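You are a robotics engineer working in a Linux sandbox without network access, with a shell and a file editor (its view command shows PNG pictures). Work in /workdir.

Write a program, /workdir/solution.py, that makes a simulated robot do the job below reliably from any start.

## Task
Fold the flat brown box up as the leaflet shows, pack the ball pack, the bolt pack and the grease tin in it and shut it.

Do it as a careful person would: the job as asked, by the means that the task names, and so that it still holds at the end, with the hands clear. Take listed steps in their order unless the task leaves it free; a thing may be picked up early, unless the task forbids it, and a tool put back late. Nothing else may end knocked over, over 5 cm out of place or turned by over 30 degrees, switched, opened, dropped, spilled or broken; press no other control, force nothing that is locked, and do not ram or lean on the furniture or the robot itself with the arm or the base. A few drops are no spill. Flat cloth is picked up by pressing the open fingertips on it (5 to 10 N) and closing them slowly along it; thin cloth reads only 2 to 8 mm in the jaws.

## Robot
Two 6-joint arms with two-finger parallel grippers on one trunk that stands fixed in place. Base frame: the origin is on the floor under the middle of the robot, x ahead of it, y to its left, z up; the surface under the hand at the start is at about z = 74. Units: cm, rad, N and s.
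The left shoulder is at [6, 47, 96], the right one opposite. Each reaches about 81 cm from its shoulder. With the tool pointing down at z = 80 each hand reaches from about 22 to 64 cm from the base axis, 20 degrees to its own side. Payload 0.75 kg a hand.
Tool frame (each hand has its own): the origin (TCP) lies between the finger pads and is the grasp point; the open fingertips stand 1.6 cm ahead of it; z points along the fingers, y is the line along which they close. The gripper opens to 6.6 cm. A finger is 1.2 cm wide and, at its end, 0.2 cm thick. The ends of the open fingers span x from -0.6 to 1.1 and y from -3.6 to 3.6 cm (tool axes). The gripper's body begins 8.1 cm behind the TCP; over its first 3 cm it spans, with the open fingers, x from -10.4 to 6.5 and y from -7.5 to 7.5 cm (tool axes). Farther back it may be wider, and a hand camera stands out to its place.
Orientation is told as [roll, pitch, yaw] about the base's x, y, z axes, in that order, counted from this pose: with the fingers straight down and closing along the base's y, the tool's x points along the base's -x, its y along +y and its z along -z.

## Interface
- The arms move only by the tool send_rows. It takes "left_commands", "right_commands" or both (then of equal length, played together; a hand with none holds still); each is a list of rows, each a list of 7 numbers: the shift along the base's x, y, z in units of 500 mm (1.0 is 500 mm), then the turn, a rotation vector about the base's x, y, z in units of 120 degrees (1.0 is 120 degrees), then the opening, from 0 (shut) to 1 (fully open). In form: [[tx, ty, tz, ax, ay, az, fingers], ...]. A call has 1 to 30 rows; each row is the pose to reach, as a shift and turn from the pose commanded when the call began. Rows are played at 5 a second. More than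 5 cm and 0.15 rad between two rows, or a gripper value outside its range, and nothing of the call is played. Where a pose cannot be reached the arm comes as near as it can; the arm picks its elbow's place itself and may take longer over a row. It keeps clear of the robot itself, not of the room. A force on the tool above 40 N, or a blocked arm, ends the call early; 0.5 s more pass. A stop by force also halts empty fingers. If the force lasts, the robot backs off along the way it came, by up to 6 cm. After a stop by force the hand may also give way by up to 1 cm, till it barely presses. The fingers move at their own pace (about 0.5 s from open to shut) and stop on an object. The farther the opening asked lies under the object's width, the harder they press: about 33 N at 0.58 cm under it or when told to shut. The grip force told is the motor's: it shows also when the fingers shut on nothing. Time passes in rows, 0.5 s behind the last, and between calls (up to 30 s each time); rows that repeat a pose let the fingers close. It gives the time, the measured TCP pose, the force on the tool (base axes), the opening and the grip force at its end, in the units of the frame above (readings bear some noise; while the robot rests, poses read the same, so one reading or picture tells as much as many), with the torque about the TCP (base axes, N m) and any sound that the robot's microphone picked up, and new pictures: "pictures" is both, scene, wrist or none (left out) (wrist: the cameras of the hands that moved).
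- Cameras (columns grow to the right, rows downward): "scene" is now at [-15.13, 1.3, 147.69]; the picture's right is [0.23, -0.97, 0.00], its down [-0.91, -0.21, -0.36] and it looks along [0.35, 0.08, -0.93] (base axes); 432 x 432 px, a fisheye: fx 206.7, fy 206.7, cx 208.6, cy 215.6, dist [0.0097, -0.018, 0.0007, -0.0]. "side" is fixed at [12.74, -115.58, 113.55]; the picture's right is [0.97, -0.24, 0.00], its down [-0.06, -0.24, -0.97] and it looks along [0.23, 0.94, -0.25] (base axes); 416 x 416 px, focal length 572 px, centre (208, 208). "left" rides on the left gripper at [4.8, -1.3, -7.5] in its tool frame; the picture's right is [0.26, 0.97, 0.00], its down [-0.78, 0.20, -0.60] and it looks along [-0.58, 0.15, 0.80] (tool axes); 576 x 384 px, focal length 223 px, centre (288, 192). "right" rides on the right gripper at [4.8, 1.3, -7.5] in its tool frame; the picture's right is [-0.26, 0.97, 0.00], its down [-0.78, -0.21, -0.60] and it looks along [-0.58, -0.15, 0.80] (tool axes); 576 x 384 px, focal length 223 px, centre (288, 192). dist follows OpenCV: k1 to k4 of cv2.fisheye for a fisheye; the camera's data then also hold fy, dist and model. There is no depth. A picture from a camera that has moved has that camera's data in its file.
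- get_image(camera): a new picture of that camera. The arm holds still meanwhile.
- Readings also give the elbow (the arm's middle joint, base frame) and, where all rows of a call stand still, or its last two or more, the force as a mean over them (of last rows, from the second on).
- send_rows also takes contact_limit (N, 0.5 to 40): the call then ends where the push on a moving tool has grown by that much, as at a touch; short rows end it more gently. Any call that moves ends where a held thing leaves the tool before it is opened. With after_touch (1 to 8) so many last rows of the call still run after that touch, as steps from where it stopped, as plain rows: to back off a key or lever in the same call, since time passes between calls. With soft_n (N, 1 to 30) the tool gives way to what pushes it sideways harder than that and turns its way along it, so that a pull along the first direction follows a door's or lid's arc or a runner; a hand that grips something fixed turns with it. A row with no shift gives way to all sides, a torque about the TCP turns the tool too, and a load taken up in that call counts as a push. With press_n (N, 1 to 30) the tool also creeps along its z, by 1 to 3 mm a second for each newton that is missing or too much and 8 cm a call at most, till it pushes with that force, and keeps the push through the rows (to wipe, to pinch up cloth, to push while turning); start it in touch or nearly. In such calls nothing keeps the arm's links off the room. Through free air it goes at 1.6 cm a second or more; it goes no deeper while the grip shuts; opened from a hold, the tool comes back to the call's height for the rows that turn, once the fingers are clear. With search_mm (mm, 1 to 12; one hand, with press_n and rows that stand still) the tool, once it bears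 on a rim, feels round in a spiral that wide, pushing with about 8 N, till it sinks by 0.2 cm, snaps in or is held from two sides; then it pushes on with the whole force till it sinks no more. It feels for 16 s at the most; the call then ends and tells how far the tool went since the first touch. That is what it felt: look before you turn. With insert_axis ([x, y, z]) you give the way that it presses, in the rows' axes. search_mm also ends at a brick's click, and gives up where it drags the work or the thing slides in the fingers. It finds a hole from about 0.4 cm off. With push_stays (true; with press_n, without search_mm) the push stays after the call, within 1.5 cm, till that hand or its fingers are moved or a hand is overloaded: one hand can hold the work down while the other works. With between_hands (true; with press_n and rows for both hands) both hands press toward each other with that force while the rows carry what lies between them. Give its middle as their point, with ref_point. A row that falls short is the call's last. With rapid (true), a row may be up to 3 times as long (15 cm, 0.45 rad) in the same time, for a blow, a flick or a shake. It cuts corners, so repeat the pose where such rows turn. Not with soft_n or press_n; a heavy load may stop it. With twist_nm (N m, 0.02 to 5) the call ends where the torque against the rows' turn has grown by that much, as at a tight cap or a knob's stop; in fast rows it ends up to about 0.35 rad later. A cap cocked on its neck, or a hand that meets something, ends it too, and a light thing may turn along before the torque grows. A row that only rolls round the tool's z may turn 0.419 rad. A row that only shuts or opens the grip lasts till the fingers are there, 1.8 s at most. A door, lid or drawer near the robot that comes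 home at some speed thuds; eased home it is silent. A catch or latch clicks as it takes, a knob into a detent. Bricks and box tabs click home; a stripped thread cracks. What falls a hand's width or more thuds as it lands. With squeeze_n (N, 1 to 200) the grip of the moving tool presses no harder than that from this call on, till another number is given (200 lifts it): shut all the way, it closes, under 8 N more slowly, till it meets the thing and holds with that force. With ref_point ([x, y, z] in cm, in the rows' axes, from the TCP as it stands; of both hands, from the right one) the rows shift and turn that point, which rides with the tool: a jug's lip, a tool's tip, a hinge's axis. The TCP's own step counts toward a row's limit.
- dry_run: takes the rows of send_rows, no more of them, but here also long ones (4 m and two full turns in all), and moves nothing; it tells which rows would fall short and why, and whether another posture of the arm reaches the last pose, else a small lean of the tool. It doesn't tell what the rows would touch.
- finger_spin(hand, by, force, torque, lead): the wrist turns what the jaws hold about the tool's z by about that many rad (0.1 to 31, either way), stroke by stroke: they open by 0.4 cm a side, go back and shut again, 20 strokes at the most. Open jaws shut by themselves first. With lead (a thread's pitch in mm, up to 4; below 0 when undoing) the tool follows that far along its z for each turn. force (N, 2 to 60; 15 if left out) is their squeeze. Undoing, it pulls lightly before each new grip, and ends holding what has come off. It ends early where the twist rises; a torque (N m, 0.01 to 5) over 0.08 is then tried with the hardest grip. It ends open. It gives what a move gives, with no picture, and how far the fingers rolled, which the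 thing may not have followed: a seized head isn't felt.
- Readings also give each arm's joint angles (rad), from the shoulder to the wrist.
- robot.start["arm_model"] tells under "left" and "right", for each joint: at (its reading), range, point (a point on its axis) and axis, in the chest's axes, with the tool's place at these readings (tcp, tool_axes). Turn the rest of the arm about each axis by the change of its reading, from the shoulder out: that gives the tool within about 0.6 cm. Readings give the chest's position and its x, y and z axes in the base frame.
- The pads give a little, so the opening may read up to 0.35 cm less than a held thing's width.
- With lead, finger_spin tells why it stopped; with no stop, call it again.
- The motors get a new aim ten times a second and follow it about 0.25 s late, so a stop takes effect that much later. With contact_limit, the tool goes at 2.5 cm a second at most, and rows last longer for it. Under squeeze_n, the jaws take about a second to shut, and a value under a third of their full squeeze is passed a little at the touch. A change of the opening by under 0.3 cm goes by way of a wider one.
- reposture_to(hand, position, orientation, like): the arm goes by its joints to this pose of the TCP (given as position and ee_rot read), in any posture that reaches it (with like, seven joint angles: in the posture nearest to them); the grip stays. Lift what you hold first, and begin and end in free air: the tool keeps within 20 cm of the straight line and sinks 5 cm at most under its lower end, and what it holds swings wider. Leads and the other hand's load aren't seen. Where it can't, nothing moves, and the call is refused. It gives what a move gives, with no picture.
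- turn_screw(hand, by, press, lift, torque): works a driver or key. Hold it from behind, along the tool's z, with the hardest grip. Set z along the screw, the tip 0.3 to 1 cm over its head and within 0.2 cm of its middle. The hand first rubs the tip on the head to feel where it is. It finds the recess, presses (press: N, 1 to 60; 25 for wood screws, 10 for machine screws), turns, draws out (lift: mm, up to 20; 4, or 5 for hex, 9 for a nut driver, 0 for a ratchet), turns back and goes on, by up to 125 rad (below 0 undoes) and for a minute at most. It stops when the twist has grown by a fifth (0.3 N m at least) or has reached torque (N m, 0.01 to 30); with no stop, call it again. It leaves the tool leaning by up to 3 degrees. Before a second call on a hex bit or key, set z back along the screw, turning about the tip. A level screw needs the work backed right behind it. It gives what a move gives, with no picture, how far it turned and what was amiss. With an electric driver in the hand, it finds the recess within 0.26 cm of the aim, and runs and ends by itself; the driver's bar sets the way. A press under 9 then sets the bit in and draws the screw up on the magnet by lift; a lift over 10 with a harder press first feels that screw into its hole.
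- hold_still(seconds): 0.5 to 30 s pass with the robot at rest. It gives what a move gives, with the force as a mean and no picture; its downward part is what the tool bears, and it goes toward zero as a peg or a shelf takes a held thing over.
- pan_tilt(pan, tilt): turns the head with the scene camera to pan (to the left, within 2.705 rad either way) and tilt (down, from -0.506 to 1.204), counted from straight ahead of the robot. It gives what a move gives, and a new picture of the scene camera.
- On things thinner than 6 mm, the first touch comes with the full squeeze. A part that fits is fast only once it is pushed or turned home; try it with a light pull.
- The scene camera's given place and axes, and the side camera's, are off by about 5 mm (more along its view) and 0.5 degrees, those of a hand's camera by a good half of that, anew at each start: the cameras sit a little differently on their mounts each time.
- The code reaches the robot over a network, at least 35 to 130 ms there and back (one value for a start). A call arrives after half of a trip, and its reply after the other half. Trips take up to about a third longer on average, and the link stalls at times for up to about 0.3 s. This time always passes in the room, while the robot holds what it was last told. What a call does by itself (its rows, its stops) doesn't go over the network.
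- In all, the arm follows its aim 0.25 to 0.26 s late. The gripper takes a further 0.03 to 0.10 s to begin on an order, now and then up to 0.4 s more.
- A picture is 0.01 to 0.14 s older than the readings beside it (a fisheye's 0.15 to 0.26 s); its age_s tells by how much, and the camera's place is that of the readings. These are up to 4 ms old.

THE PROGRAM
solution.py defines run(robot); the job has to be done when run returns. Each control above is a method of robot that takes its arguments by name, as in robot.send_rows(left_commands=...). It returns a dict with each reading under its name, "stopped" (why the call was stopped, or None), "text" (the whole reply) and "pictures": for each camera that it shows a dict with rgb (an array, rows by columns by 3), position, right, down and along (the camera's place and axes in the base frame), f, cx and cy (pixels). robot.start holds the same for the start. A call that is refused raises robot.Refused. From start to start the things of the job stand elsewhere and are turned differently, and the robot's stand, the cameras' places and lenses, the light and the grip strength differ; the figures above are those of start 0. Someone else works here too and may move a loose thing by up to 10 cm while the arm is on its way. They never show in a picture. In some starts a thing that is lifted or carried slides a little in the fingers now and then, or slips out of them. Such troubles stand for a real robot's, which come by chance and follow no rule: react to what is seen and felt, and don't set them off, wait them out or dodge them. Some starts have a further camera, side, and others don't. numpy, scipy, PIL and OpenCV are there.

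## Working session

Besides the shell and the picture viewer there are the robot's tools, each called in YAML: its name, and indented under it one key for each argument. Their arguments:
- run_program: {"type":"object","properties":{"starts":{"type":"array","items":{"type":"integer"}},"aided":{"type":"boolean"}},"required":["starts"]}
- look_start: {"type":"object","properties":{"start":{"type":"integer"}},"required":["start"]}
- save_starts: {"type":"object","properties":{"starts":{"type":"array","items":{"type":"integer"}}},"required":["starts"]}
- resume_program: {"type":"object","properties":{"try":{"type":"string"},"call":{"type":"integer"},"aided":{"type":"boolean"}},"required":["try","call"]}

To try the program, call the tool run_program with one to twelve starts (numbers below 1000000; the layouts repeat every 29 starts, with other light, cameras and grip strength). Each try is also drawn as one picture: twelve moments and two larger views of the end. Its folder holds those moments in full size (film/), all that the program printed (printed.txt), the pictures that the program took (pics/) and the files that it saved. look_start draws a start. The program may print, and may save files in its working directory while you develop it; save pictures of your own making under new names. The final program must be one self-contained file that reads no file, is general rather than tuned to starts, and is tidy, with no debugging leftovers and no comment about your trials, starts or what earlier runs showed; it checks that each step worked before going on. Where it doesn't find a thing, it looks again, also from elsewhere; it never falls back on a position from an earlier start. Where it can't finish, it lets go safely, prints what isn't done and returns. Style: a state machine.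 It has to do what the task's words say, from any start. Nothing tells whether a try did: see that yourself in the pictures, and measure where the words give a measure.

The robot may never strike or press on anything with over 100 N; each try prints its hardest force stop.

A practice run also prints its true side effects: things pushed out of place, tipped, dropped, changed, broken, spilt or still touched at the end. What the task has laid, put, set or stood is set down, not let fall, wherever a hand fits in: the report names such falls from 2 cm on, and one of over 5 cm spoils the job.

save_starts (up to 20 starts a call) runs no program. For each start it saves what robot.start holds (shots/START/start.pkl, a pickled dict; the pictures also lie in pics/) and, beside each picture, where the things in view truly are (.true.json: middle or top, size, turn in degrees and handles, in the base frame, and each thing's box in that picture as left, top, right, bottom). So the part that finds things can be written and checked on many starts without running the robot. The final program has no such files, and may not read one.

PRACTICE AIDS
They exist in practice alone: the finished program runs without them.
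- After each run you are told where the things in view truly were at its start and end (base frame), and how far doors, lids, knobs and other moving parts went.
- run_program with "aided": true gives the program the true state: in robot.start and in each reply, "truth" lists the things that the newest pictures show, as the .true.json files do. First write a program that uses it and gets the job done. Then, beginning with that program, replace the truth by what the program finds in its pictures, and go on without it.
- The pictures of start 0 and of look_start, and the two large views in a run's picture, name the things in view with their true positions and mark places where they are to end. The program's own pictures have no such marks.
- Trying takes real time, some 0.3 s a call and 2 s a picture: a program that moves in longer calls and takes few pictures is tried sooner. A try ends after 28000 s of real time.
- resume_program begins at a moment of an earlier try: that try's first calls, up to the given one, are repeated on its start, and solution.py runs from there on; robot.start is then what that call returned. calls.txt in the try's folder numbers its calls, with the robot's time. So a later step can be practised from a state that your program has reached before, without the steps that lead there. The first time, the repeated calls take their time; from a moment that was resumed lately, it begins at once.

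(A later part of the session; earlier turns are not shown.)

```bash
cd /workdir && cat src/a_geom.py src/b_arm.py
```

```text
import re
from collections import Counter
from contextlib import suppress
from functools import partial
from itertools import product

import cv2
import numpy as np
from scipy.linalg import block_diag
from scipy.ndimage import map_coordinates
from scipy.spatial.transform import Rotation

TABLE = 74.0
HANDS = ("left", "right")
X, Y, Z = np.eye(3)


# ---------------------------------------------------------------- geometry (cm)

def vec(*values):
    return np.array(values, float)


def unit(v):
    return v / np.maximum(np.linalg.norm(v, axis=-1, keepdims=True), 1e-9)


def spin(axis, angle):
    """Rotation matrix about a unit axis, in radians."""
    x, y, z = axis
    k = np.array([[0, -z, y], [z, 0, -x], [-y, x, 0]], float)
    return np.eye(3) + np.sin(angle) * k + (1 - np.cos(angle)) * k @ k


def turn(axis, degrees):
    return spin(axis, np.radians(degrees))


def rotvec(matrix):
    return Rotation.from_matrix(matrix).as_rotvec()


def matrix(vector):
    return Rotation.from_rotvec(vector).as_matrix()


def polar(radius, degrees):
    return radius * np.cos(np.radians(degrees)), radius * np.sin(np.radians(degrees))


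# ---------------------------------------------------------------- the blank
# Box frame: origin on the table under the middle of the box floor, y toward the
# front wall, x toward the far side wall. Outlines run anticlockwise on the flat blank.

CARD = 0.28
SIDE_X, SIDE_Y, END_Y, WALL = 8.65, 7.8, 8.15, 5.3
LID_X, LID_Y, FLAP_Y, INNER_END = 8.17, -13.45, -28.75, 19.2


def mirror_x(outline):
    return [(-x, y) for x, y in reversed(outline)]


def mirror_y(outline):
    return [(x, -y) for x, y in reversed(outline)]


def symmetric(half):
    return half + mirror_x(half)


SIDE = [(SIDE_X, -SIDE_Y), (13.95, -SIDE_Y), (13.95, SIDE_Y), (SIDE_X, SIDE_Y)]
EAR = [(8.95, SIDE_Y), (13.75, SIDE_Y), (13.75, 11.9), (12.75, 13.75), (8.95, 13.75)]
WING = [(LID_X, -27.8), (12.45, -26.3), (12.45, -19.2), (11.6, -16.9), (10.35, -15.2), (9.2, -14.25), (LID_X, -14.0)]
PANELS = {  # name: parent, a point on the crease, the crease's axis, outline
    "floor": (None, (0, 0), X, symmetric([(SIDE_X, -END_Y), (SIDE_X, END_Y)])),
    "far side": ("floor", (SIDE_X, 0), -Y, SIDE),
    "near side": ("floor", (-SIDE_X, 0), Y, mirror_x(SIDE)),
    "far front ear": ("far side", (0, SIDE_Y), X, EAR),
    "near front ear": ("near side", (0, SIDE_Y), X, mirror_x(EAR)),
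    "far back ear": ("far side", (0, -SIDE_Y), -X, mirror_y(EAR)),
    "near back ear": ("near side", (0, -SIDE_Y), -X, mirror_x(mirror_y(EAR))),
    "front wall": ("floor", (0, END_Y), X, symmetric([(SIDE_X, END_Y), (SIDE_X, 13.45)])),
    "wall top": ("front wall", (0, 13.45), X, symmetric([(8.3, 13.45), (8.3, 14.15)])),
    "inner wall": ("wall top", (0, 14.15), X, symmetric([(8.22, 14.15), (8.22, INNER_END)])),
    "back wall": ("floor", (0, -END_Y), -X, symmetric([(SIDE_X, LID_Y), (SIDE_X, -END_Y)])),
    "lid": ("back wall", (0, LID_Y), -X, symmetric([(LID_X, FLAP_Y), (LID_X, LID_Y)])),
    "far wing": ("lid", (LID_X, 0), -Y, WING),
    "near wing": ("lid", (-LID_X, 0), Y, mirror_x(WING)),
    "flap": ("lid", (0, FLAP_Y), -X, symmetric([(6.5, -33.05), (7.6, FLAP_Y)])),
}
NAMES = list(PANELS)
CREASES = NAMES[1:]
END_NAMES = {1: "far", -1: "near"}
OUTLINES = [np.array([(x, y, 0) for x, y in PANELS[name][3]], float) for name in NAMES]


def carries(crease, panel):
    """Whether the panel moves when that crease is folded."""
    return panel is not None and (panel == crease or carries(crease, PANELS[panel][0]))


def edge_samples(spacing=0.5):
    """Points along all panel edges: the point, its outward normal and its panel's number."""
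    found = []
    for number, outline in enumerate(OUTLINES):
        for a, b in zip(outline, np.roll(outline, -1, 0)):
            count = int(np.linalg.norm(b - a) / spacing)
            found += [(a + (b - a) * (k + 0.5) / count, np.cross(unit(b - a), Z), number) for k in range(count)]
    return [np.array(column) for column in zip(*found)]


def face_samples(spacing=0.6):
    """Points spread over all panels: the point and its panel's number."""
    found = [(vec(x, y, 0), number) for number, outline in enumerate(OUTLINES)
             for x in np.arange(*np.sort(outline[:, 0])[[0, -1]], spacing) for y in np.arange(*np.sort(outline[:, 1])[[0, -1]], spacing)
             if cv2.pointPolygonTest(outline[:, :2].astype(np.float32), (float(x), float(y)), True) > 0.4]
    return [np.array(column) for column in zip(*found)]


EDGE_POINTS, EDGE_NORMALS, EDGE_PANELS = edge_samples()
FACE_POINTS, FACE_PANELS = face_samples()
CARRIES = np.array([[carries(crease, panel) for crease in CREASES] for panel in NAMES])


def panel_poses(place, angles):
    """Rotations and shifts that take the flat panels to the base frame."""
    rotations, shifts = [spin(Z, place[2])], [vec(place[0], place[1], TABLE + CARD / 2)]
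    for name, angle in zip(CREASES, angles):
        parent, point, axis, _ = PANELS[name]
        k, fold, point = NAMES.index(parent), spin(axis, angle), vec(*point, 0)
        rotations.append(rotations[k] @ fold)
        shifts.append(shifts[k] + rotations[k] @ (point - fold @ point))
    return np.array(rotations), np.array(shifts)


def first_card(poses, eye, targets):
    """How far each ray from the eye goes till it meets card; 1 is the way to its target."""
    nearest = np.full(len(targets), np.inf)
    for rotation, shift, outline in zip(*poses, OUTLINES):
        start, rays = (eye - shift) @ rotation, (targets - eye) @ rotation
        way = -start[2] / np.where(np.abs(rays[:, 2]) < 1e-9, 1e-9, rays[:, 2])
        offset = (start + way[:, None] * rays)[:, None] - outline
        sides = np.roll(outline, -1, 0) - outline
        inside = (sides[:, 0] * offset[..., 1] >= sides[:, 1] * offset[..., 0]).all(1)
        nearest = np.where(inside & (way > 0), np.minimum(nearest, way), nearest)
    return nearest


# ---------------------------------------------------------------- the arms

UPPER_ARM, FOREARM, HAND = vec(6, 0, 30), vec(0, 0, 30), vec(0, 0, 20)
TOOL_DOWN = np.diag([-1.0, 1.0, -1.0])
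TIP = vec(0.38, 0, 1.55)  # between the fingertips, tool frame
OPEN = 6.6
FRICTION_LAG = vec(0.0053, 0.0115, 0.007, 0.002, 0.0013, 0.004)  # rad; the shoulder's goes with its load
SAG = vec(0, 0.0054, 0.001, 0, 0.004, 0)  # rad per N m of the hand's weight
STIFFNESS = vec(80, 250, 200, 25, 120, 25)  # N m per rad


class Goal:
    """Where a hand's fingertips are to be, how wide, and the force they are to exert."""

    def __init__(self, tip, rotation, width, push=(0, 0, 0)):
        self.tip, self.rotation, self.width, self.push = vec(*tip), rotation, width, vec(*push)

    def toward(self, other, part):
        rotation = matrix(part * rotvec(other.rotation @ self.rotation.T)) @ self.rotation
        return Goal(self.tip + part * (other.tip - self.tip), rotation,
                    self.width + part * (other.width - self.width), self.push + part * (other.push - self.push))


class Arm:
    """Turns goals into rows, making up for the joints' offsets, friction, sag and softness."""

    def __init__(self, name, reading):
        self.name = name
        self.side = 1 if name == "left" else -1
        self.offsets, self.stretch = np.zeros(6), np.zeros(3)
        self.lag, self.load = FRICTION_LAG, np.ones(6)
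        self.doubt = np.diag(np.square(np.r_[np.zeros(6), 0.2 * FRICTION_LAG]))
        self.read(reading)
        self.goal = Goal(*self.true_tip(), min(self.width, OPEN))
        self.restart()

    def forward(self, q):
        """TCP, tool axes, Jacobian and joint places."""
        roll = -self.side * Z
        point, rotation, axes, points = vec(6, 47 * self.side, 96), np.eye(3), [], []
        for axis, angle, link in zip((roll, Y, Y, roll, Y, roll), q, (0 * Z, UPPER_ARM, FOREARM, 0 * Z, 0 * Z, HAND)):
            axes.append(rotation @ axis)
            points.append(point)
            rotation = rotation @ spin(axis, angle)
            point = point + rotation @ link
        axes, points = np.array(axes), np.array(points)
        return point, rotation, np.vstack([np.cross(axes, point - points).T, axes.T]), points

    def inverse(self, point, rotation, q):
        scale = vec(1, 1, 1, 20, 20, 20)
        for _ in range(25):
            at, axes, jacobian, _ = self.forward(q)
            error = scale * np.r_[point - at, rotvec(rotation @ axes.T)]
            if np.linalg.norm(error) < 0.003:
                break
            jacobian = scale[:, None] * jacobian
            step = np.linalg.solve(jacobian.T @ jacobian + 0.5 * np.eye(6), jacobian.T @ error)
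            q = q + step * min(1, 0.3 / max(np.abs(step).max(), 1e-9))
            q[2] = max(q[2], 0.3)
        return q

    def read(self, reading):
        self.position = vec(*reading[self.name + "_position"])
        self.axes = Rotation.from_euler("xyz", reading[self.name + "_ee_rot"]).as_matrix() @ TOOL_DOWN
        self.width = reading[self.name + "_grip_width"]
        self.force = vec(*reading[self.name + "_ft_force"])
        self.q = self.inverse(self.position, self.axes, np.delete(reading[self.name + "_joint angles"], 2))

    def restart(self):
        """Takes the command to be what holds the arm where it stands."""
        self.command = Goal(*self.forward(self.q - self.give(self.q, 0 * Z)[0])[:2], self.goal.width)
        self.goal = Goal(*self.true_tip(), self.goal.width)
        self.wanted = self.learnt_at = self.q
        self.lead, self.bias = np.zeros(6), np.zeros(6)
        self.doubt[:6, :6] += np.diag(np.square([0.6] * 3 + [0.02] * 3))

    def true_tip(self, q=None):
        point, rotation = self.forward((self.q if q is None else q) + self.offsets)[:2]
        return point + rotation @ (self.stretch + TIP), rotation

    def reach(self, tip, rotation):
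        """How far the wrist would be from the shoulder."""
        return np.linalg.norm(tip - rotation @ (TIP + HAND) - vec(6, 47 * self.side, 96))

    def present(self):
        """The last goal, as it stands with what is now known of the arm."""
        return Goal(*self.true_tip(self.wanted), self.goal.width, self.goal.push)

    def give(self, q, push):
        """How far the joints sink under the hand's weight, and yield to a push of the fingertips."""
        _, rotation, jacobian, _ = self.forward(q)

        def torque(lever, force):
            return jacobian.T @ np.r_[force, np.cross(rotation @ lever, force)] / 100

        return SAG * torque(-12 * Z, -9 * Z), -torque(TIP, push) / STIFFNESS

    def aim(self, goal):
        """The command that takes the arm on to this goal."""
        true = self.inverse(goal.tip - goal.rotation @ (self.stretch + TIP), goal.rotation, self.wanted + self.offsets)
        q = true - self.offsets
        self.lead = np.clip(self.lead + 6 * (q - self.wanted) / FRICTION_LAG, -1, 1)
        self.wanted, self.goal = q, goal
        point, rotation, jacobian, _ = self.forward(q)
        sag, strain = self.give(q, goal.push)
        self.load[1] = max(abs(sag[1] + 0.6 * strain[1]) / 0.022, 0.25)
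        twist = jacobian @ (self.lead * self.load * self.lag - sag - strain) - np.r_[self.bias[:3], rotation @ self.bias[3:]]
        return Goal(point + twist[:3], matrix(twist[3:]) @ rotation, goal.width)

    def rows(self, commands):
        origin, self.command = self.command, commands[-1]
        return [[float(v) for v in (*(c.tip - origin.tip) / 50, *rotvec(c.rotation @ origin.rotation.T) / np.radians(120),
                                    np.clip(c.width / OPEN, 0, 1))] for c in commands]

    def learn(self):
        """After a move through free air: learns the command's bias and the joints' lag from where the arm came to rest."""
        point, rotation, jacobian, _ = self.forward(self.wanted)
        error = np.r_[self.position - point, rotvec(self.axes @ rotation.T)]
        drift = 0.6 + 2 * np.linalg.norm(self.q - self.learnt_at)
        self.doubt[:6, :6] += np.diag(np.square(drift * vec(0.08, 0.08, 0.08, 0.003, 0.003, 0.003)))
        stuck = jacobian * self.lag * np.where(np.abs(self.lead) < 1, 0.7, 0.15)
        effect = np.c_[block_diag(np.eye(3), rotation), -jacobian * self.lead * self.load]
        noise = stuck @ stuck.T + np.diag(np.square([0.03] * 3 + [0.002] * 3))
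        spread = effect @ self.doubt @ effect.T + noise
        gain = self.doubt @ effect.T @ np.linalg.inv(spread) / max(error @ np.linalg.solve(spread, error) / 12, 1)
        self.bias, self.lag = self.bias + gain[:6] @ error, np.clip(self.lag + gain[6:] @ error, 0, 2 * FRICTION_LAG)
        self.doubt = self.doubt - gain @ effect @ self.doubt
        self.wanted = self.learnt_at = self.q

    def spheres(self):
        """Balls that cover the arm, as rows of x, y, z and radius."""
        point, rotation, _, joints = self.forward(self.q + self.offsets)
        chain = [(joints[1], joints[2], 5.0), (joints[2], joints[4], 4.5), (joints[4], point - 10 * rotation[:, 2], 4.5)]
        balls = [(*(a + (b - a) * t), radius) for a, b, radius in chain for t in np.linspace(0, 1, 8)]
        half = self.width / 2
        parts = [(0, y, -8.5, 3.2) for y in (-6, -3, 0, 3, 6)] + [(-8.5, 0, -12, 3.8), (-5, 0, -13, 2.5), (5, 0, -8, 2.5)]
        parts += [(0.2, s * (half + out), z, radius) for s in (-1, 1)
                  for out, z, radius in ((0.2, 0.8, 1.1), (0.6, -0.8, 1.7), (1.1, -2.6, 2.4), (1.5, -4.8, 3.2))]
        return np.array(balls + [(*(point + rotation @ (self.stretch + part[:3])), part[3]) for part in np.array(parts)])
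```

```bash
cd /workdir && cat src/c_track.py src/d_rig.py
```

```text
# ---------------------------------------------------------------- seeing the box

class Camera:
    """A picture with its camera's place."""

    def __init__(self, picture):
        self.picture = picture
        self.eye = vec(*picture["position"])
        self.axes = np.column_stack([picture[key] for key in ("right", "down", "along")])
        self.f = picture["f"]

    def move(self, pivot, rotation, shift):
        self.eye, self.axes = pivot + rotation @ (self.eye - pivot) + shift, rotation @ self.axes

    def project(self, points):
        """Pixel columns and rows, counted from the middle of the first pixel."""
        local, p = (points - self.eye) @ self.axes, self.picture
        if p.get("model") == "fisheye":
            radius = np.maximum(np.hypot(local[..., 0], local[..., 1]), 1e-9)
            angle = np.arctan2(radius, local[..., 2])
            scale = angle * np.polyval([*p["dist"][::-1], 1], angle ** 2) / radius
        else:
            scale = 1 / np.maximum(local[..., 2], 0.05)
        return local[..., :2] * scale[..., None] * (p["f"], p.get("fy", p["f"])) + (p["cx"] - 0.5, p["cy"] - 0.5)

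    def plan_view(self, xs, ys, height):
        """The picture as it would look from above on a level plane; rows go with x, columns with y."""
        points = np.stack(np.broadcast_arrays(xs[:, None], ys[None], height), -1)
        pixels = self.project(points).astype(np.float32)
        return cv2.remap(self.picture["rgb"], pixels[..., 0], pixels[..., 1], cv2.INTER_LINEAR)


def brownness(rgb):
    rgb = rgb.astype(np.float32) + 10
    return np.log(rgb[..., 0] / rgb[..., 2])


class View:
    """A picture's feature maps, with the state of the arms when it was taken."""

    def __init__(self, name, picture, arms):
        self.name, self.picture = name, picture
        smooth = cv2.GaussianBlur(picture["rgb"].astype(np.float32), (0, 0), 0.6)
        self.brown, self.light = brownness(smooth), np.log(smooth.mean(2) + 10)
        self.covered = np.zeros(self.brown.shape, np.uint8)
        self.blockers = np.vstack([arm.spheres() for hand, arm in arms.items() if hand != name])
        if name in arms:
            arm = self.arm = arms[name]
            self.q, self.width = arm.q, arm.width
            self.cover_fingers()

    def cover_fingers(self):
        camera = Camera(self.picture)
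        point, rotation = self.arm.forward(self.q)[:2]
        for s in (-1, 1):
            corners = vec(*[(x, s * (self.width / 2 + y), z) for x, y, z in FINGER])
            hull = cv2.convexHull(np.clip(camera.project(point + corners @ rotation.T), -3000, 3000).astype(np.int32))
            cv2.fillConvexPoly(self.covered, hull, 1)
        self.covered = cv2.dilate(self.covered, np.ones((15, 15), np.uint8))

    def shows(self, camera, points):
        """Which points lie in the picture with no arm before them."""
        distance = np.linalg.norm(points - camera.eye, axis=1, keepdims=True)
        balls = self.blockers[:, :3] - camera.eye
        ahead = (points - camera.eye) / distance @ balls.T
        along = np.clip(ahead, 0, distance)
        clear = ((balls ** 2).sum(1) - 2 * along * ahead + along ** 2 > self.blockers[:, 3] ** 2).all(1)
        pixels = camera.project(points)
        return clear & ((pixels > 2) & (pixels < vec(*self.brown.shape[::-1]) - 3)).all(1)

    def profiles(self, image, pixels, normals, offsets, order=1, outside=np.nan):
        at = pixels[:, None] + offsets[None, :, None] * normals[:, None]
        return map_coordinates(image, [at[..., 1], at[..., 0]], order=order, cval=outside)

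    def steps(self, image, pixels, normals, reach):
        """How much the image falls across each normal, at offsets within the reach; NaN where it is covered."""
        offsets = np.arange(-reach - 1.5, reach + 1.6, 0.5)
        values = self.profiles(image, pixels, normals, offsets)
        values[self.profiles(self.covered, pixels, normals, offsets, 0, 1) > 0] = np.nan
        return values[:, :-6] - values[:, 6:], offsets[3:-3]


FINGER = [(x, y, z) for z, xs, ys in ((1.55, (-0.15, 0.9), (0, 0.15)), (-3.0, (-2.2, 2.2), (0.3, 2.35)),
                                      (-4.7, (-2.9, 2.9), (0.4, 2.7))) for x in xs for y in ys]
FINGER_EDGES = [((0.88, 0, 1.55), (-0.12, 0, 1.55)), ((-0.12, 0, 1.55), (-0.72, 0.1, 0.05)),
                ((0.88, 0.1, 1.55), (1.18, 0.83, 0.05))]


def peaks(strength, offsets):
    """The place and height of each profile's highest peak."""
    strength = np.nan_to_num(strength)
    best, height = strength.argmax(1), strength.max(1)
    near = np.abs(np.arange(len(offsets)) - best[:, None]) < 5
    weight = np.clip(strength - 0.5 * height[:, None], 0, None) * near
    inside = (best > 0) & (best < len(offsets) - 1)
    return (weight * offsets).sum(1) / np.maximum(weight.sum(1), 1e-9), height * inside


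class Tracker:
    """Kalman filter over the box's place and creases and the errors of the arms and cameras."""

    PLACE, ANGLES, SCENE, JITTER = slice(0, 3), slice(3, 17), slice(17, 23), slice(47, 53)
    JOINTS = {"left": slice(23, 29), "right": slice(35, 41)}
    STRETCH = {"left": slice(29, 32), "right": slice(41, 44)}
    MOUNT = {"left": slice(32, 35), "right": slice(44, 47)}

    def __init__(self, arms):
        self.arms = arms
        self.x = np.zeros(53)
        self.x[0] = 40
        self.half_brown = dict.fromkeys((*HANDS, "scene"), 0.3)  # for each camera, the shade between card and table
        arm = [0.02, 0.015, 0.015, 0.05, 0.04, 0.04] + [0.15, 0.15, 0.4] + [0.3] * 3
        self.cov = np.diag(np.square([2, 2, 0.1] + [0.002] * 14 + [0.5] * 3 + [0.01] * 3 + 2 * arm + [0.1] * 6))

    @property
    def origin(self):
        return vec(self.x[0], self.x[1], TABLE)

    @property
    def axes(self):
        return spin(Z, self.x[2])

    def angle(self, crease):
        return np.degrees(self.x[3 + CREASES.index(crease)])

    def angles(self, supposed):
        """All creases' angles in radians, with some supposed to stand otherwise."""
        return [np.radians(supposed[name]) if name in supposed else angle for name, angle in zip(CREASES, self.x[self.ANGLES])]

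    def poses(self, supposed=()):
        return panel_poses(self.x[self.PLACE], self.angles(supposed))

    def point(self, panel, flat, supposed=()):
        """Where a point of the flat blank is, in the box's frame."""
        rotations, shifts = self.poses(supposed)
        return (rotations[NAMES.index(panel)] @ flat + shifts[NAMES.index(panel)] - self.origin) @ self.axes

    def reset(self, index, value, spread):
        self.x[index] = value
        self.cov[index, :] = self.cov[:, index] = 0
        self.cov[index, index] = spread ** 2

    def expect(self, crease, degrees, spread):
        self.reset(3 + CREASES.index(crease), np.radians(degrees), np.radians(spread))

    def loosen(self, shift, degrees):
        """The box may have moved by about that much."""
        self.cov[self.PLACE, self.PLACE] += np.diag(np.square([shift, shift, np.radians(degrees)]))

    def camera(self, view):
        """The view's camera at its true place, and the twist (about the origin) that each state gives it."""
        camera, x = Camera(view.picture), self.x
        twists = np.zeros((len(x), 6))

        def free(part, pivot):
            camera.move(pivot, matrix(x[part][3:]), x[part][:3])
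            twists[part] = np.block([[np.eye(3), np.zeros((3, 3))], [np.cross(pivot, np.eye(3)), np.eye(3)]])

        if view.name == "scene":
            free(self.SCENE, camera.eye)
            return camera, twists
        hand = view.name
        read, read_axes = view.arm.forward(view.q)[:2]
        true, axes, jacobian, joints = view.arm.forward(view.q + x[self.JOINTS[hand]])
        camera.move(read, axes @ read_axes.T, true - read + axes @ (x[self.STRETCH[hand]] + x[self.MOUNT[hand]]))
        twists[self.JOINTS[hand]] = np.c_[np.cross(joints, jacobian[3:].T), jacobian[3:].T]
        twists[self.STRETCH[hand], :3] = twists[self.MOUNT[hand], :3] = axes.T
        free(self.JITTER, true)
        return camera, twists

    def edges(self, view, camera, poses):
        """The card's edges that the camera can see: points, panels, pixels, outward normals, and whether card lies behind."""
        rotations, shifts = poses[0][EDGE_PANELS], poses[1][EDGE_PANELS]
        points = np.einsum("nij,nj->ni", rotations, EDGE_POINTS) + shifts
        outward, face = np.einsum("nij,nj->ni", rotations, EDGE_NORMALS), rotations[:, :, 2]
        distance = np.linalg.norm(points - camera.eye, axis=1, keepdims=True)
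        sight = (points - camera.eye) / distance
        across = unit(np.cross(np.cross(face, outward), sight))
        across *= np.sign((across * outward).sum(1, keepdims=True))
        seen = np.abs((face * sight).sum(1)) > 0.12
        seen &= first_card(poses, camera.eye, points - 0.05 * outward) > 1 - 0.5 / distance[:, 0]
        points = points + face * np.sign((across * face).sum(1, keepdims=True)) * CARD / 2
        beyond = first_card(poses, camera.eye, points + across * np.maximum(3 * distance / camera.f, 0.3))
        seen &= beyond > 1 + 1.0 / distance[:, 0]
        seen &= view.shows(camera, points)
        pixels = camera.project(points)
        tangent = camera.project(points + 0.05 * np.cross(face, outward)) - pixels
        normals = unit(tangent[:, ::-1] * (1, -1))
        normals *= np.sign((normals * (camera.project(points + 0.05 * across) - pixels)).sum(1, keepdims=True))
        return points[seen], EDGE_PANELS[seen], pixels[seen], normals[seen], np.isfinite(beyond[seen])

    def sensitivity(self, camera, twists, poses, points, panels, normals):
        """Pixels that each edge point moves along its normal, per unit of each state."""
        pixels = camera.project(points)
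        slope = np.stack([((camera.project(points + 0.01 * e) - pixels) * normals).sum(1) / 0.01 for e in np.eye(3)], 1)
        twists = -twists
        twists[0, :3], twists[1, :3], twists[2] = X, Y, np.r_[np.cross(self.origin, Z), Z]
        for k, name in enumerate(CREASES, 1):
            axis, point = poses[0][k] @ PANELS[name][2], poses[0][k] @ vec(*PANELS[name][1], 0) + poses[1][k]
            twists[2 + k] = np.r_[np.cross(point, axis), axis]
        rates = np.c_[slope, np.cross(points, slope)] @ twists.T
        rates[:, self.ANGLES] *= CARRIES[panels]
        return rates, np.linalg.norm(slope, axis=1)

    def update(self, view):
        """Fits the model to the card's outline. Returns 1 if the picture fits, -1 if it doesn't, 0 if it shows too little."""
        for k, spread in zip(range(47, 53), [0.1] * 3 + [0.005] * 3):
            self.reset(k, 0, spread)
        prior, precision = self.x.copy(), np.linalg.inv(self.cov)
        cov, expected, count = self.cov, 0, 0
        for shrink in (1, 0.7, 0.45, 0.3, 0.18, 0.1, 0, 0):
            (camera, twists), poses = self.camera(view), self.poses()
            points, panels, pixels, normals, on_card = self.edges(view, camera, poses)
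            points, panels, pixels, normals = (a[~on_card] for a in (points, panels, pixels, normals))
            if len(points) < 10:
                break
            rates, scale = self.sensitivity(camera, twists, poses, points, panels, normals)
            reach = np.clip(3 * shrink * np.sqrt(((rates @ self.cov) * rates).sum(1)), 2 + 0.2 * scale, 45)
            steps, offsets = view.steps(view.brown, pixels, normals, np.ceil(reach.max()))
            shown = np.isfinite(steps[:, len(offsets) // 2])
            miss, height = peaks(steps * np.clip(1.5 - np.abs(offsets) / reach[:, None], 0, 1), offsets)
            found = shown & (height > 0.12)
            noise = np.hypot(0.5, 0.12 * scale)
            tolerance = np.maximum(noise, reach / 4)
            state = self.x
            for _ in range(5):
                residual = miss - rates @ (state - self.x)
                weight = found / (1 + (residual / tolerance) ** 2) ** 2 / (2 * np.hypot(noise, shrink * reach / 4)) ** 2
                cov = np.linalg.inv(precision + rates.T @ (weight[:, None] * rates))
                state = prior + cov @ rates.T @ (weight * (miss + rates @ (self.x - prior)))
            self.x = state
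            expected, count = shown.sum(), (found & (np.abs(residual) < 2 * noise)).sum()
        if count < max(expected / 2, 20):
            self.x = prior
        else:
            self.cov = (cov + cov.T) / 2
            self.half_brown[view.name] = np.median(view.profiles(view.brown, pixels + miss[:, None] * normals, normals, np.zeros(1))[found])
        for hand, arm in self.arms.items():
            arm.offsets, arm.stretch = self.x[self.JOINTS[hand]].copy(), self.x[self.STRETCH[hand]].copy()
        return 1 if count >= max(expected / 2, 20) else -int(expected >= 30 and count < 0.4 * expected)

    def favours(self, first, second, *views):
        """Of the places where two sets of crease angles would look different, the share that looks like the first."""
        votes = np.concatenate([self.votes(view, first, second) for view in views])
        return (votes.sum() + 3) / (len(votes) + 6)

    def votes(self, view, first, second):
        camera, guesses = self.camera(view)[0], [self.poses(first), self.poses(second)]
        panels = FACE_PANELS[CARRIES[FACE_PANELS][:, [CREASES.index(name) for name in {**first, **second}]].any(1)]
        points = np.vstack([np.einsum("nij,nj->ni", rotations[panels], FACE_POINTS[np.isin(FACE_PANELS, panels)]) + shifts[panels]
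                            for rotations, shifts in guesses])
        points = points[view.shows(camera, points)]
        columns, rows = np.round(camera.project(points)).astype(int).T
        card = [np.isfinite(first_card(poses, camera.eye, points)) for poses in guesses]
        telling = (card[0] != card[1]) & (view.covered[rows, columns] == 0)
        agrees = (view.brown[rows, columns] > self.half_brown[view.name]) == card[0]
        return agrees[telling]

    def find_mount(self, view):
        """Finds how a hand's camera sits on its mount from where the open fingertips show."""
        point, rotation = view.arm.forward(view.q)[:2]
        ends = vec(*[[(x, s * (view.width / 2 + y), z) for x, y, z in edge] for s in (-1, 1) for edge in FINGER_EDGES])
        parts = np.linspace(0.2, 0.8, 7)[:, None, None]
        points = (ends[:, 0] + parts * (ends[:, 1] - ends[:, 0])).reshape(-1, 3)
        tangents = np.tile(ends[:, 1] - ends[:, 0], (len(parts), 1))
        middles = np.c_[np.full(len(points), 0.3), np.sign(points[:, 1]) * (view.width / 2 + 0.4), np.zeros(len(points))]
        camera, shift = Camera(view.picture), np.zeros(3)

        def pixels(local):
            return camera.project(point + (local - shift) @ rotation.T)

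        for reach in (14, 8, 4, 3):
            at = pixels(points)
            normals = unit((pixels(points + 0.05 * tangents) - at)[:, ::-1] * (1, -1))
            normals *= np.sign((normals * (at - pixels(middles))).sum(1, keepdims=True))
            offsets = np.arange(-reach - 1, reach + 1.1, 0.5)
            values = np.exp(view.profiles(view.light, at, normals, offsets))
            miss, height = peaks(values[:, 4:] - values[:, :-4], offsets[2:-2])
            rates = np.stack([((pixels(points - 0.01 * e) - at) * normals).sum(1) / 0.01 for e in np.eye(3)], 1)
            step = np.zeros(3)
            for _ in range(5):
                weight = (height > 15) / (1 + ((miss - rates @ step) / (reach / 3)) ** 2)
                step = np.linalg.solve(rates.T @ (weight[:, None] * rates) + 10 * np.eye(3), rates.T @ (weight * miss) - 10 * shift)
            shift = shift + step
        if np.mean((height > 15) & (np.abs(miss) < 1.5)) < 0.6:
            return False
        for k, value in enumerate(shift):
            self.reset(self.MOUNT[view.name].start + k, value, 0.05)
        return True

    def search(self, view, turns, stands):
        """Searches the table for the box's shape, turned by these angles and with its creases in one of these stands. Returns whether it shows."""
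        cell, span = 0.5, 36
        camera = self.camera(view)[0]
        xs, ys = np.arange(25 - span, 60 + span, cell), np.arange(-35 - span, 20 + span, cell)
        plan = camera.plan_view(xs, ys, TABLE + CARD)
        brown = brownness(plan)
        table = (xs[:, None] > 25) & (xs[:, None] < 65) & (np.abs(ys + 10) < 40) & (plan.max(2) > 70)
        low, high = np.percentile(brown[table], (25, 94))
        evidence = np.clip((brown - (low + high) / 2) / (high - low + 1e-6) * 4, -1, 1) * (plan.max(2) > 70) * (xs[:, None] > 23)
        found = []
        for stand, yaw in product(stands, self.x[2] + np.radians(turns)):
            shape = np.zeros((int(2 * span / cell) + 1,) * 2, np.float32)
            for rotation, shift, outline in zip(*panel_poses((*self.x[:2], yaw), self.angles(stand)), OUTLINES):
                rays = outline @ rotation.T + shift - camera.eye
                shadow = camera.eye + rays * (TABLE + CARD / 2 - camera.eye[2]) / rays[:, 2:]
                cv2.fillConvexPoly(shape, np.round(((shadow - self.origin)[:, 1::-1] + span) / cell).astype(np.int32), 1)
            shape = 2 * shape - cv2.dilate(shape, np.ones((9, 9), np.uint8))
            _, score, _, (column, row) = cv2.minMaxLoc(cv2.matchTemplate(evidence.astype(np.float32), shape, cv2.TM_CCORR))
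            found.append((score / np.abs(shape).sum(), (xs[row] + span, ys[column] + span, yaw), stand))
        score, place, stand = max(found, key=lambda match: match[0])
        if score > 0.4:
            self.x[self.PLACE] = place
            self.loosen(1.0, 3)
            for crease, degrees in stand.items():
                self.expect(crease, degrees, 7)
        return score > 0.4

# ---------------------------------------------------------------- moving and looking

class Trouble(Exception):
    """A step did not go as planned."""


def require(condition, otherwise):
    if not condition:
        raise Trouble(otherwise)


def hand_axes(yaw, toward_y=0, toward_x=0):
    """A hand pointing down, turned by yaw, with its body then leaning toward +y and +x (degrees)."""
    return turn(Y, toward_x) @ turn(X, -toward_y) @ turn(Z, yaw) @ TOOL_DOWN


def item_axes(yaw, lean):
    """A hand pointing down and turned by yaw, leaning about the line of its jaws toward its camera."""
    return turn(Z, yaw) @ hand_axes(0, 0, -lean)


def divide(moments, step, swing, settle=False):
    """Fills in between the moments, each a goal for every hand, so that no hand goes farther than a step or a swing."""
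    filled = []
    for before, after in zip(moments, moments[1:]):
        count = int(np.ceil(max(max(np.linalg.norm(b.tip - a.tip) / step, np.linalg.norm(rotvec(b.rotation @ a.rotation.T)) / swing, 1e-3)
                                for a, b in zip(before, after))))
        filled += [[a.toward(b, (n + 1) / count) for a, b in zip(before, after)] for n in range(count)]
        if settle and count > 2:
            filled.append(after)
    return filled


class Rig:
    """Both arms, the cameras and what is known of the box."""

    def __init__(self, robot):
        self.robot = robot
        self.arms = {hand: Arm(hand, robot.start) for hand in HANDS}
        self.box = Tracker(self.arms)
        self.clicks = 0

    def at(self, tip, rotation, width=OPEN, push=(0, 0, 0)):
        """A goal given in the box's frame."""
        axes = self.box.axes
        return Goal(self.box.origin + axes @ tip, axes @ rotation, width, axes @ push)

    def tip(self, hand):
        """Where a hand's fingertips are, in the box's frame."""
        return (self.arms[hand].true_tip()[0] - self.box.origin) @ self.box.axes

    def take(self, reply):
        for arm in self.arms.values():
            arm.read(reply)
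        self.clicks += reply["text"].count("click")
        return reply

    def move(self, paths, step=3.5, rest=0, free=False, laden=False, **options):
        """Plays each hand's list of goals, together. Free moves end in the air, where the arm's lag can be learnt.

        Card that springs off the fingers stops a call like a dropped thing does; unless the hand is laden, the move goes on.
        """
        arms = [self.arms[hand] for hand in paths]
        count = max(map(len, paths.values()))
        corners = [[path[min(k, len(path) - 1)] for path in paths.values()] for k in range(count)]
        goals = divide([[arm.present() for arm in arms]] + corners, step, 0.125, free)
        aims = [[arm.aim(goal) for arm, goal in zip(arms, moment)] for moment in goals + goals[-1:] * rest]
        commands = divide([[arm.command for arm in arms]] + aims, 4.9, 0.147)
        shortfalls = []
        for first in range(0, len(commands), 30):
            rows = {arm.name + "_commands": arm.rows(track) for arm, track in zip(arms, zip(*commands[first:first + 30]))}
            reply = self.take(self.robot.send_rows(**rows, **options, pictures="none"))
            shortfalls += map(float, re.findall(r"short by ([\d.]+) cm", reply["text"]))
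            if stop := reply["stopped"]:
                pushing = {hand: [arm.present()] for hand, arm in self.arms.items() if arm.goal.push.any()}
                for arm in self.arms.values():
                    arm.restart()
                require("left the tool" in stop and not laden, stop)
                played = min(first + int(re.search(r"row (\d+)", stop)[1]), len(goals))
                return self.move(pushing | dict(zip(paths, zip(*goals[played - 1:]))), step, rest, free and not pushing, **options)
        require(max(shortfalls, default=0) < 1.5, "a hand fell short")
        if free and not shortfalls:
            for hand in paths:
                self.arms[hand].learn()

    def grip(self, hand, width):
        goal = self.arms[hand].present()
        self.move({hand: [Goal(goal.tip, goal.rotation, width, goal.push)]}, rest=2)

    def rise(self, *hands_and_height):
        """The hands stop pushing and go straight up."""
        *hands, height = hands_and_height
        starts = {hand: self.arms[hand].present() for hand in hands}
        self.move({hand: [Goal(start.tip + up * Z, start.rotation, start.width) for up in (0, 0.7, height)] for hand, start in starts.items()},
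                  rest=1, free=True)

    def wait(self, seconds):
        self.take(self.robot.hold_still(seconds=seconds))

    def view(self, camera):
        return View(camera, self.robot.get_image(camera=camera)["pictures"][camera], self.arms)

    def look(self, *hands, shift=0.3, degrees=1):
        """Brings what is known of the box up to date; it may have moved by about that much."""
        self.box.loosen(shift, degrees)
        fits = [self.box.update(self.view(hand)) for hand in hands]
        require(max(fits) > 0 or min(fits) == 0 or self.box.update(self.view("scene")) > 0, "the box isn't where it was")
```

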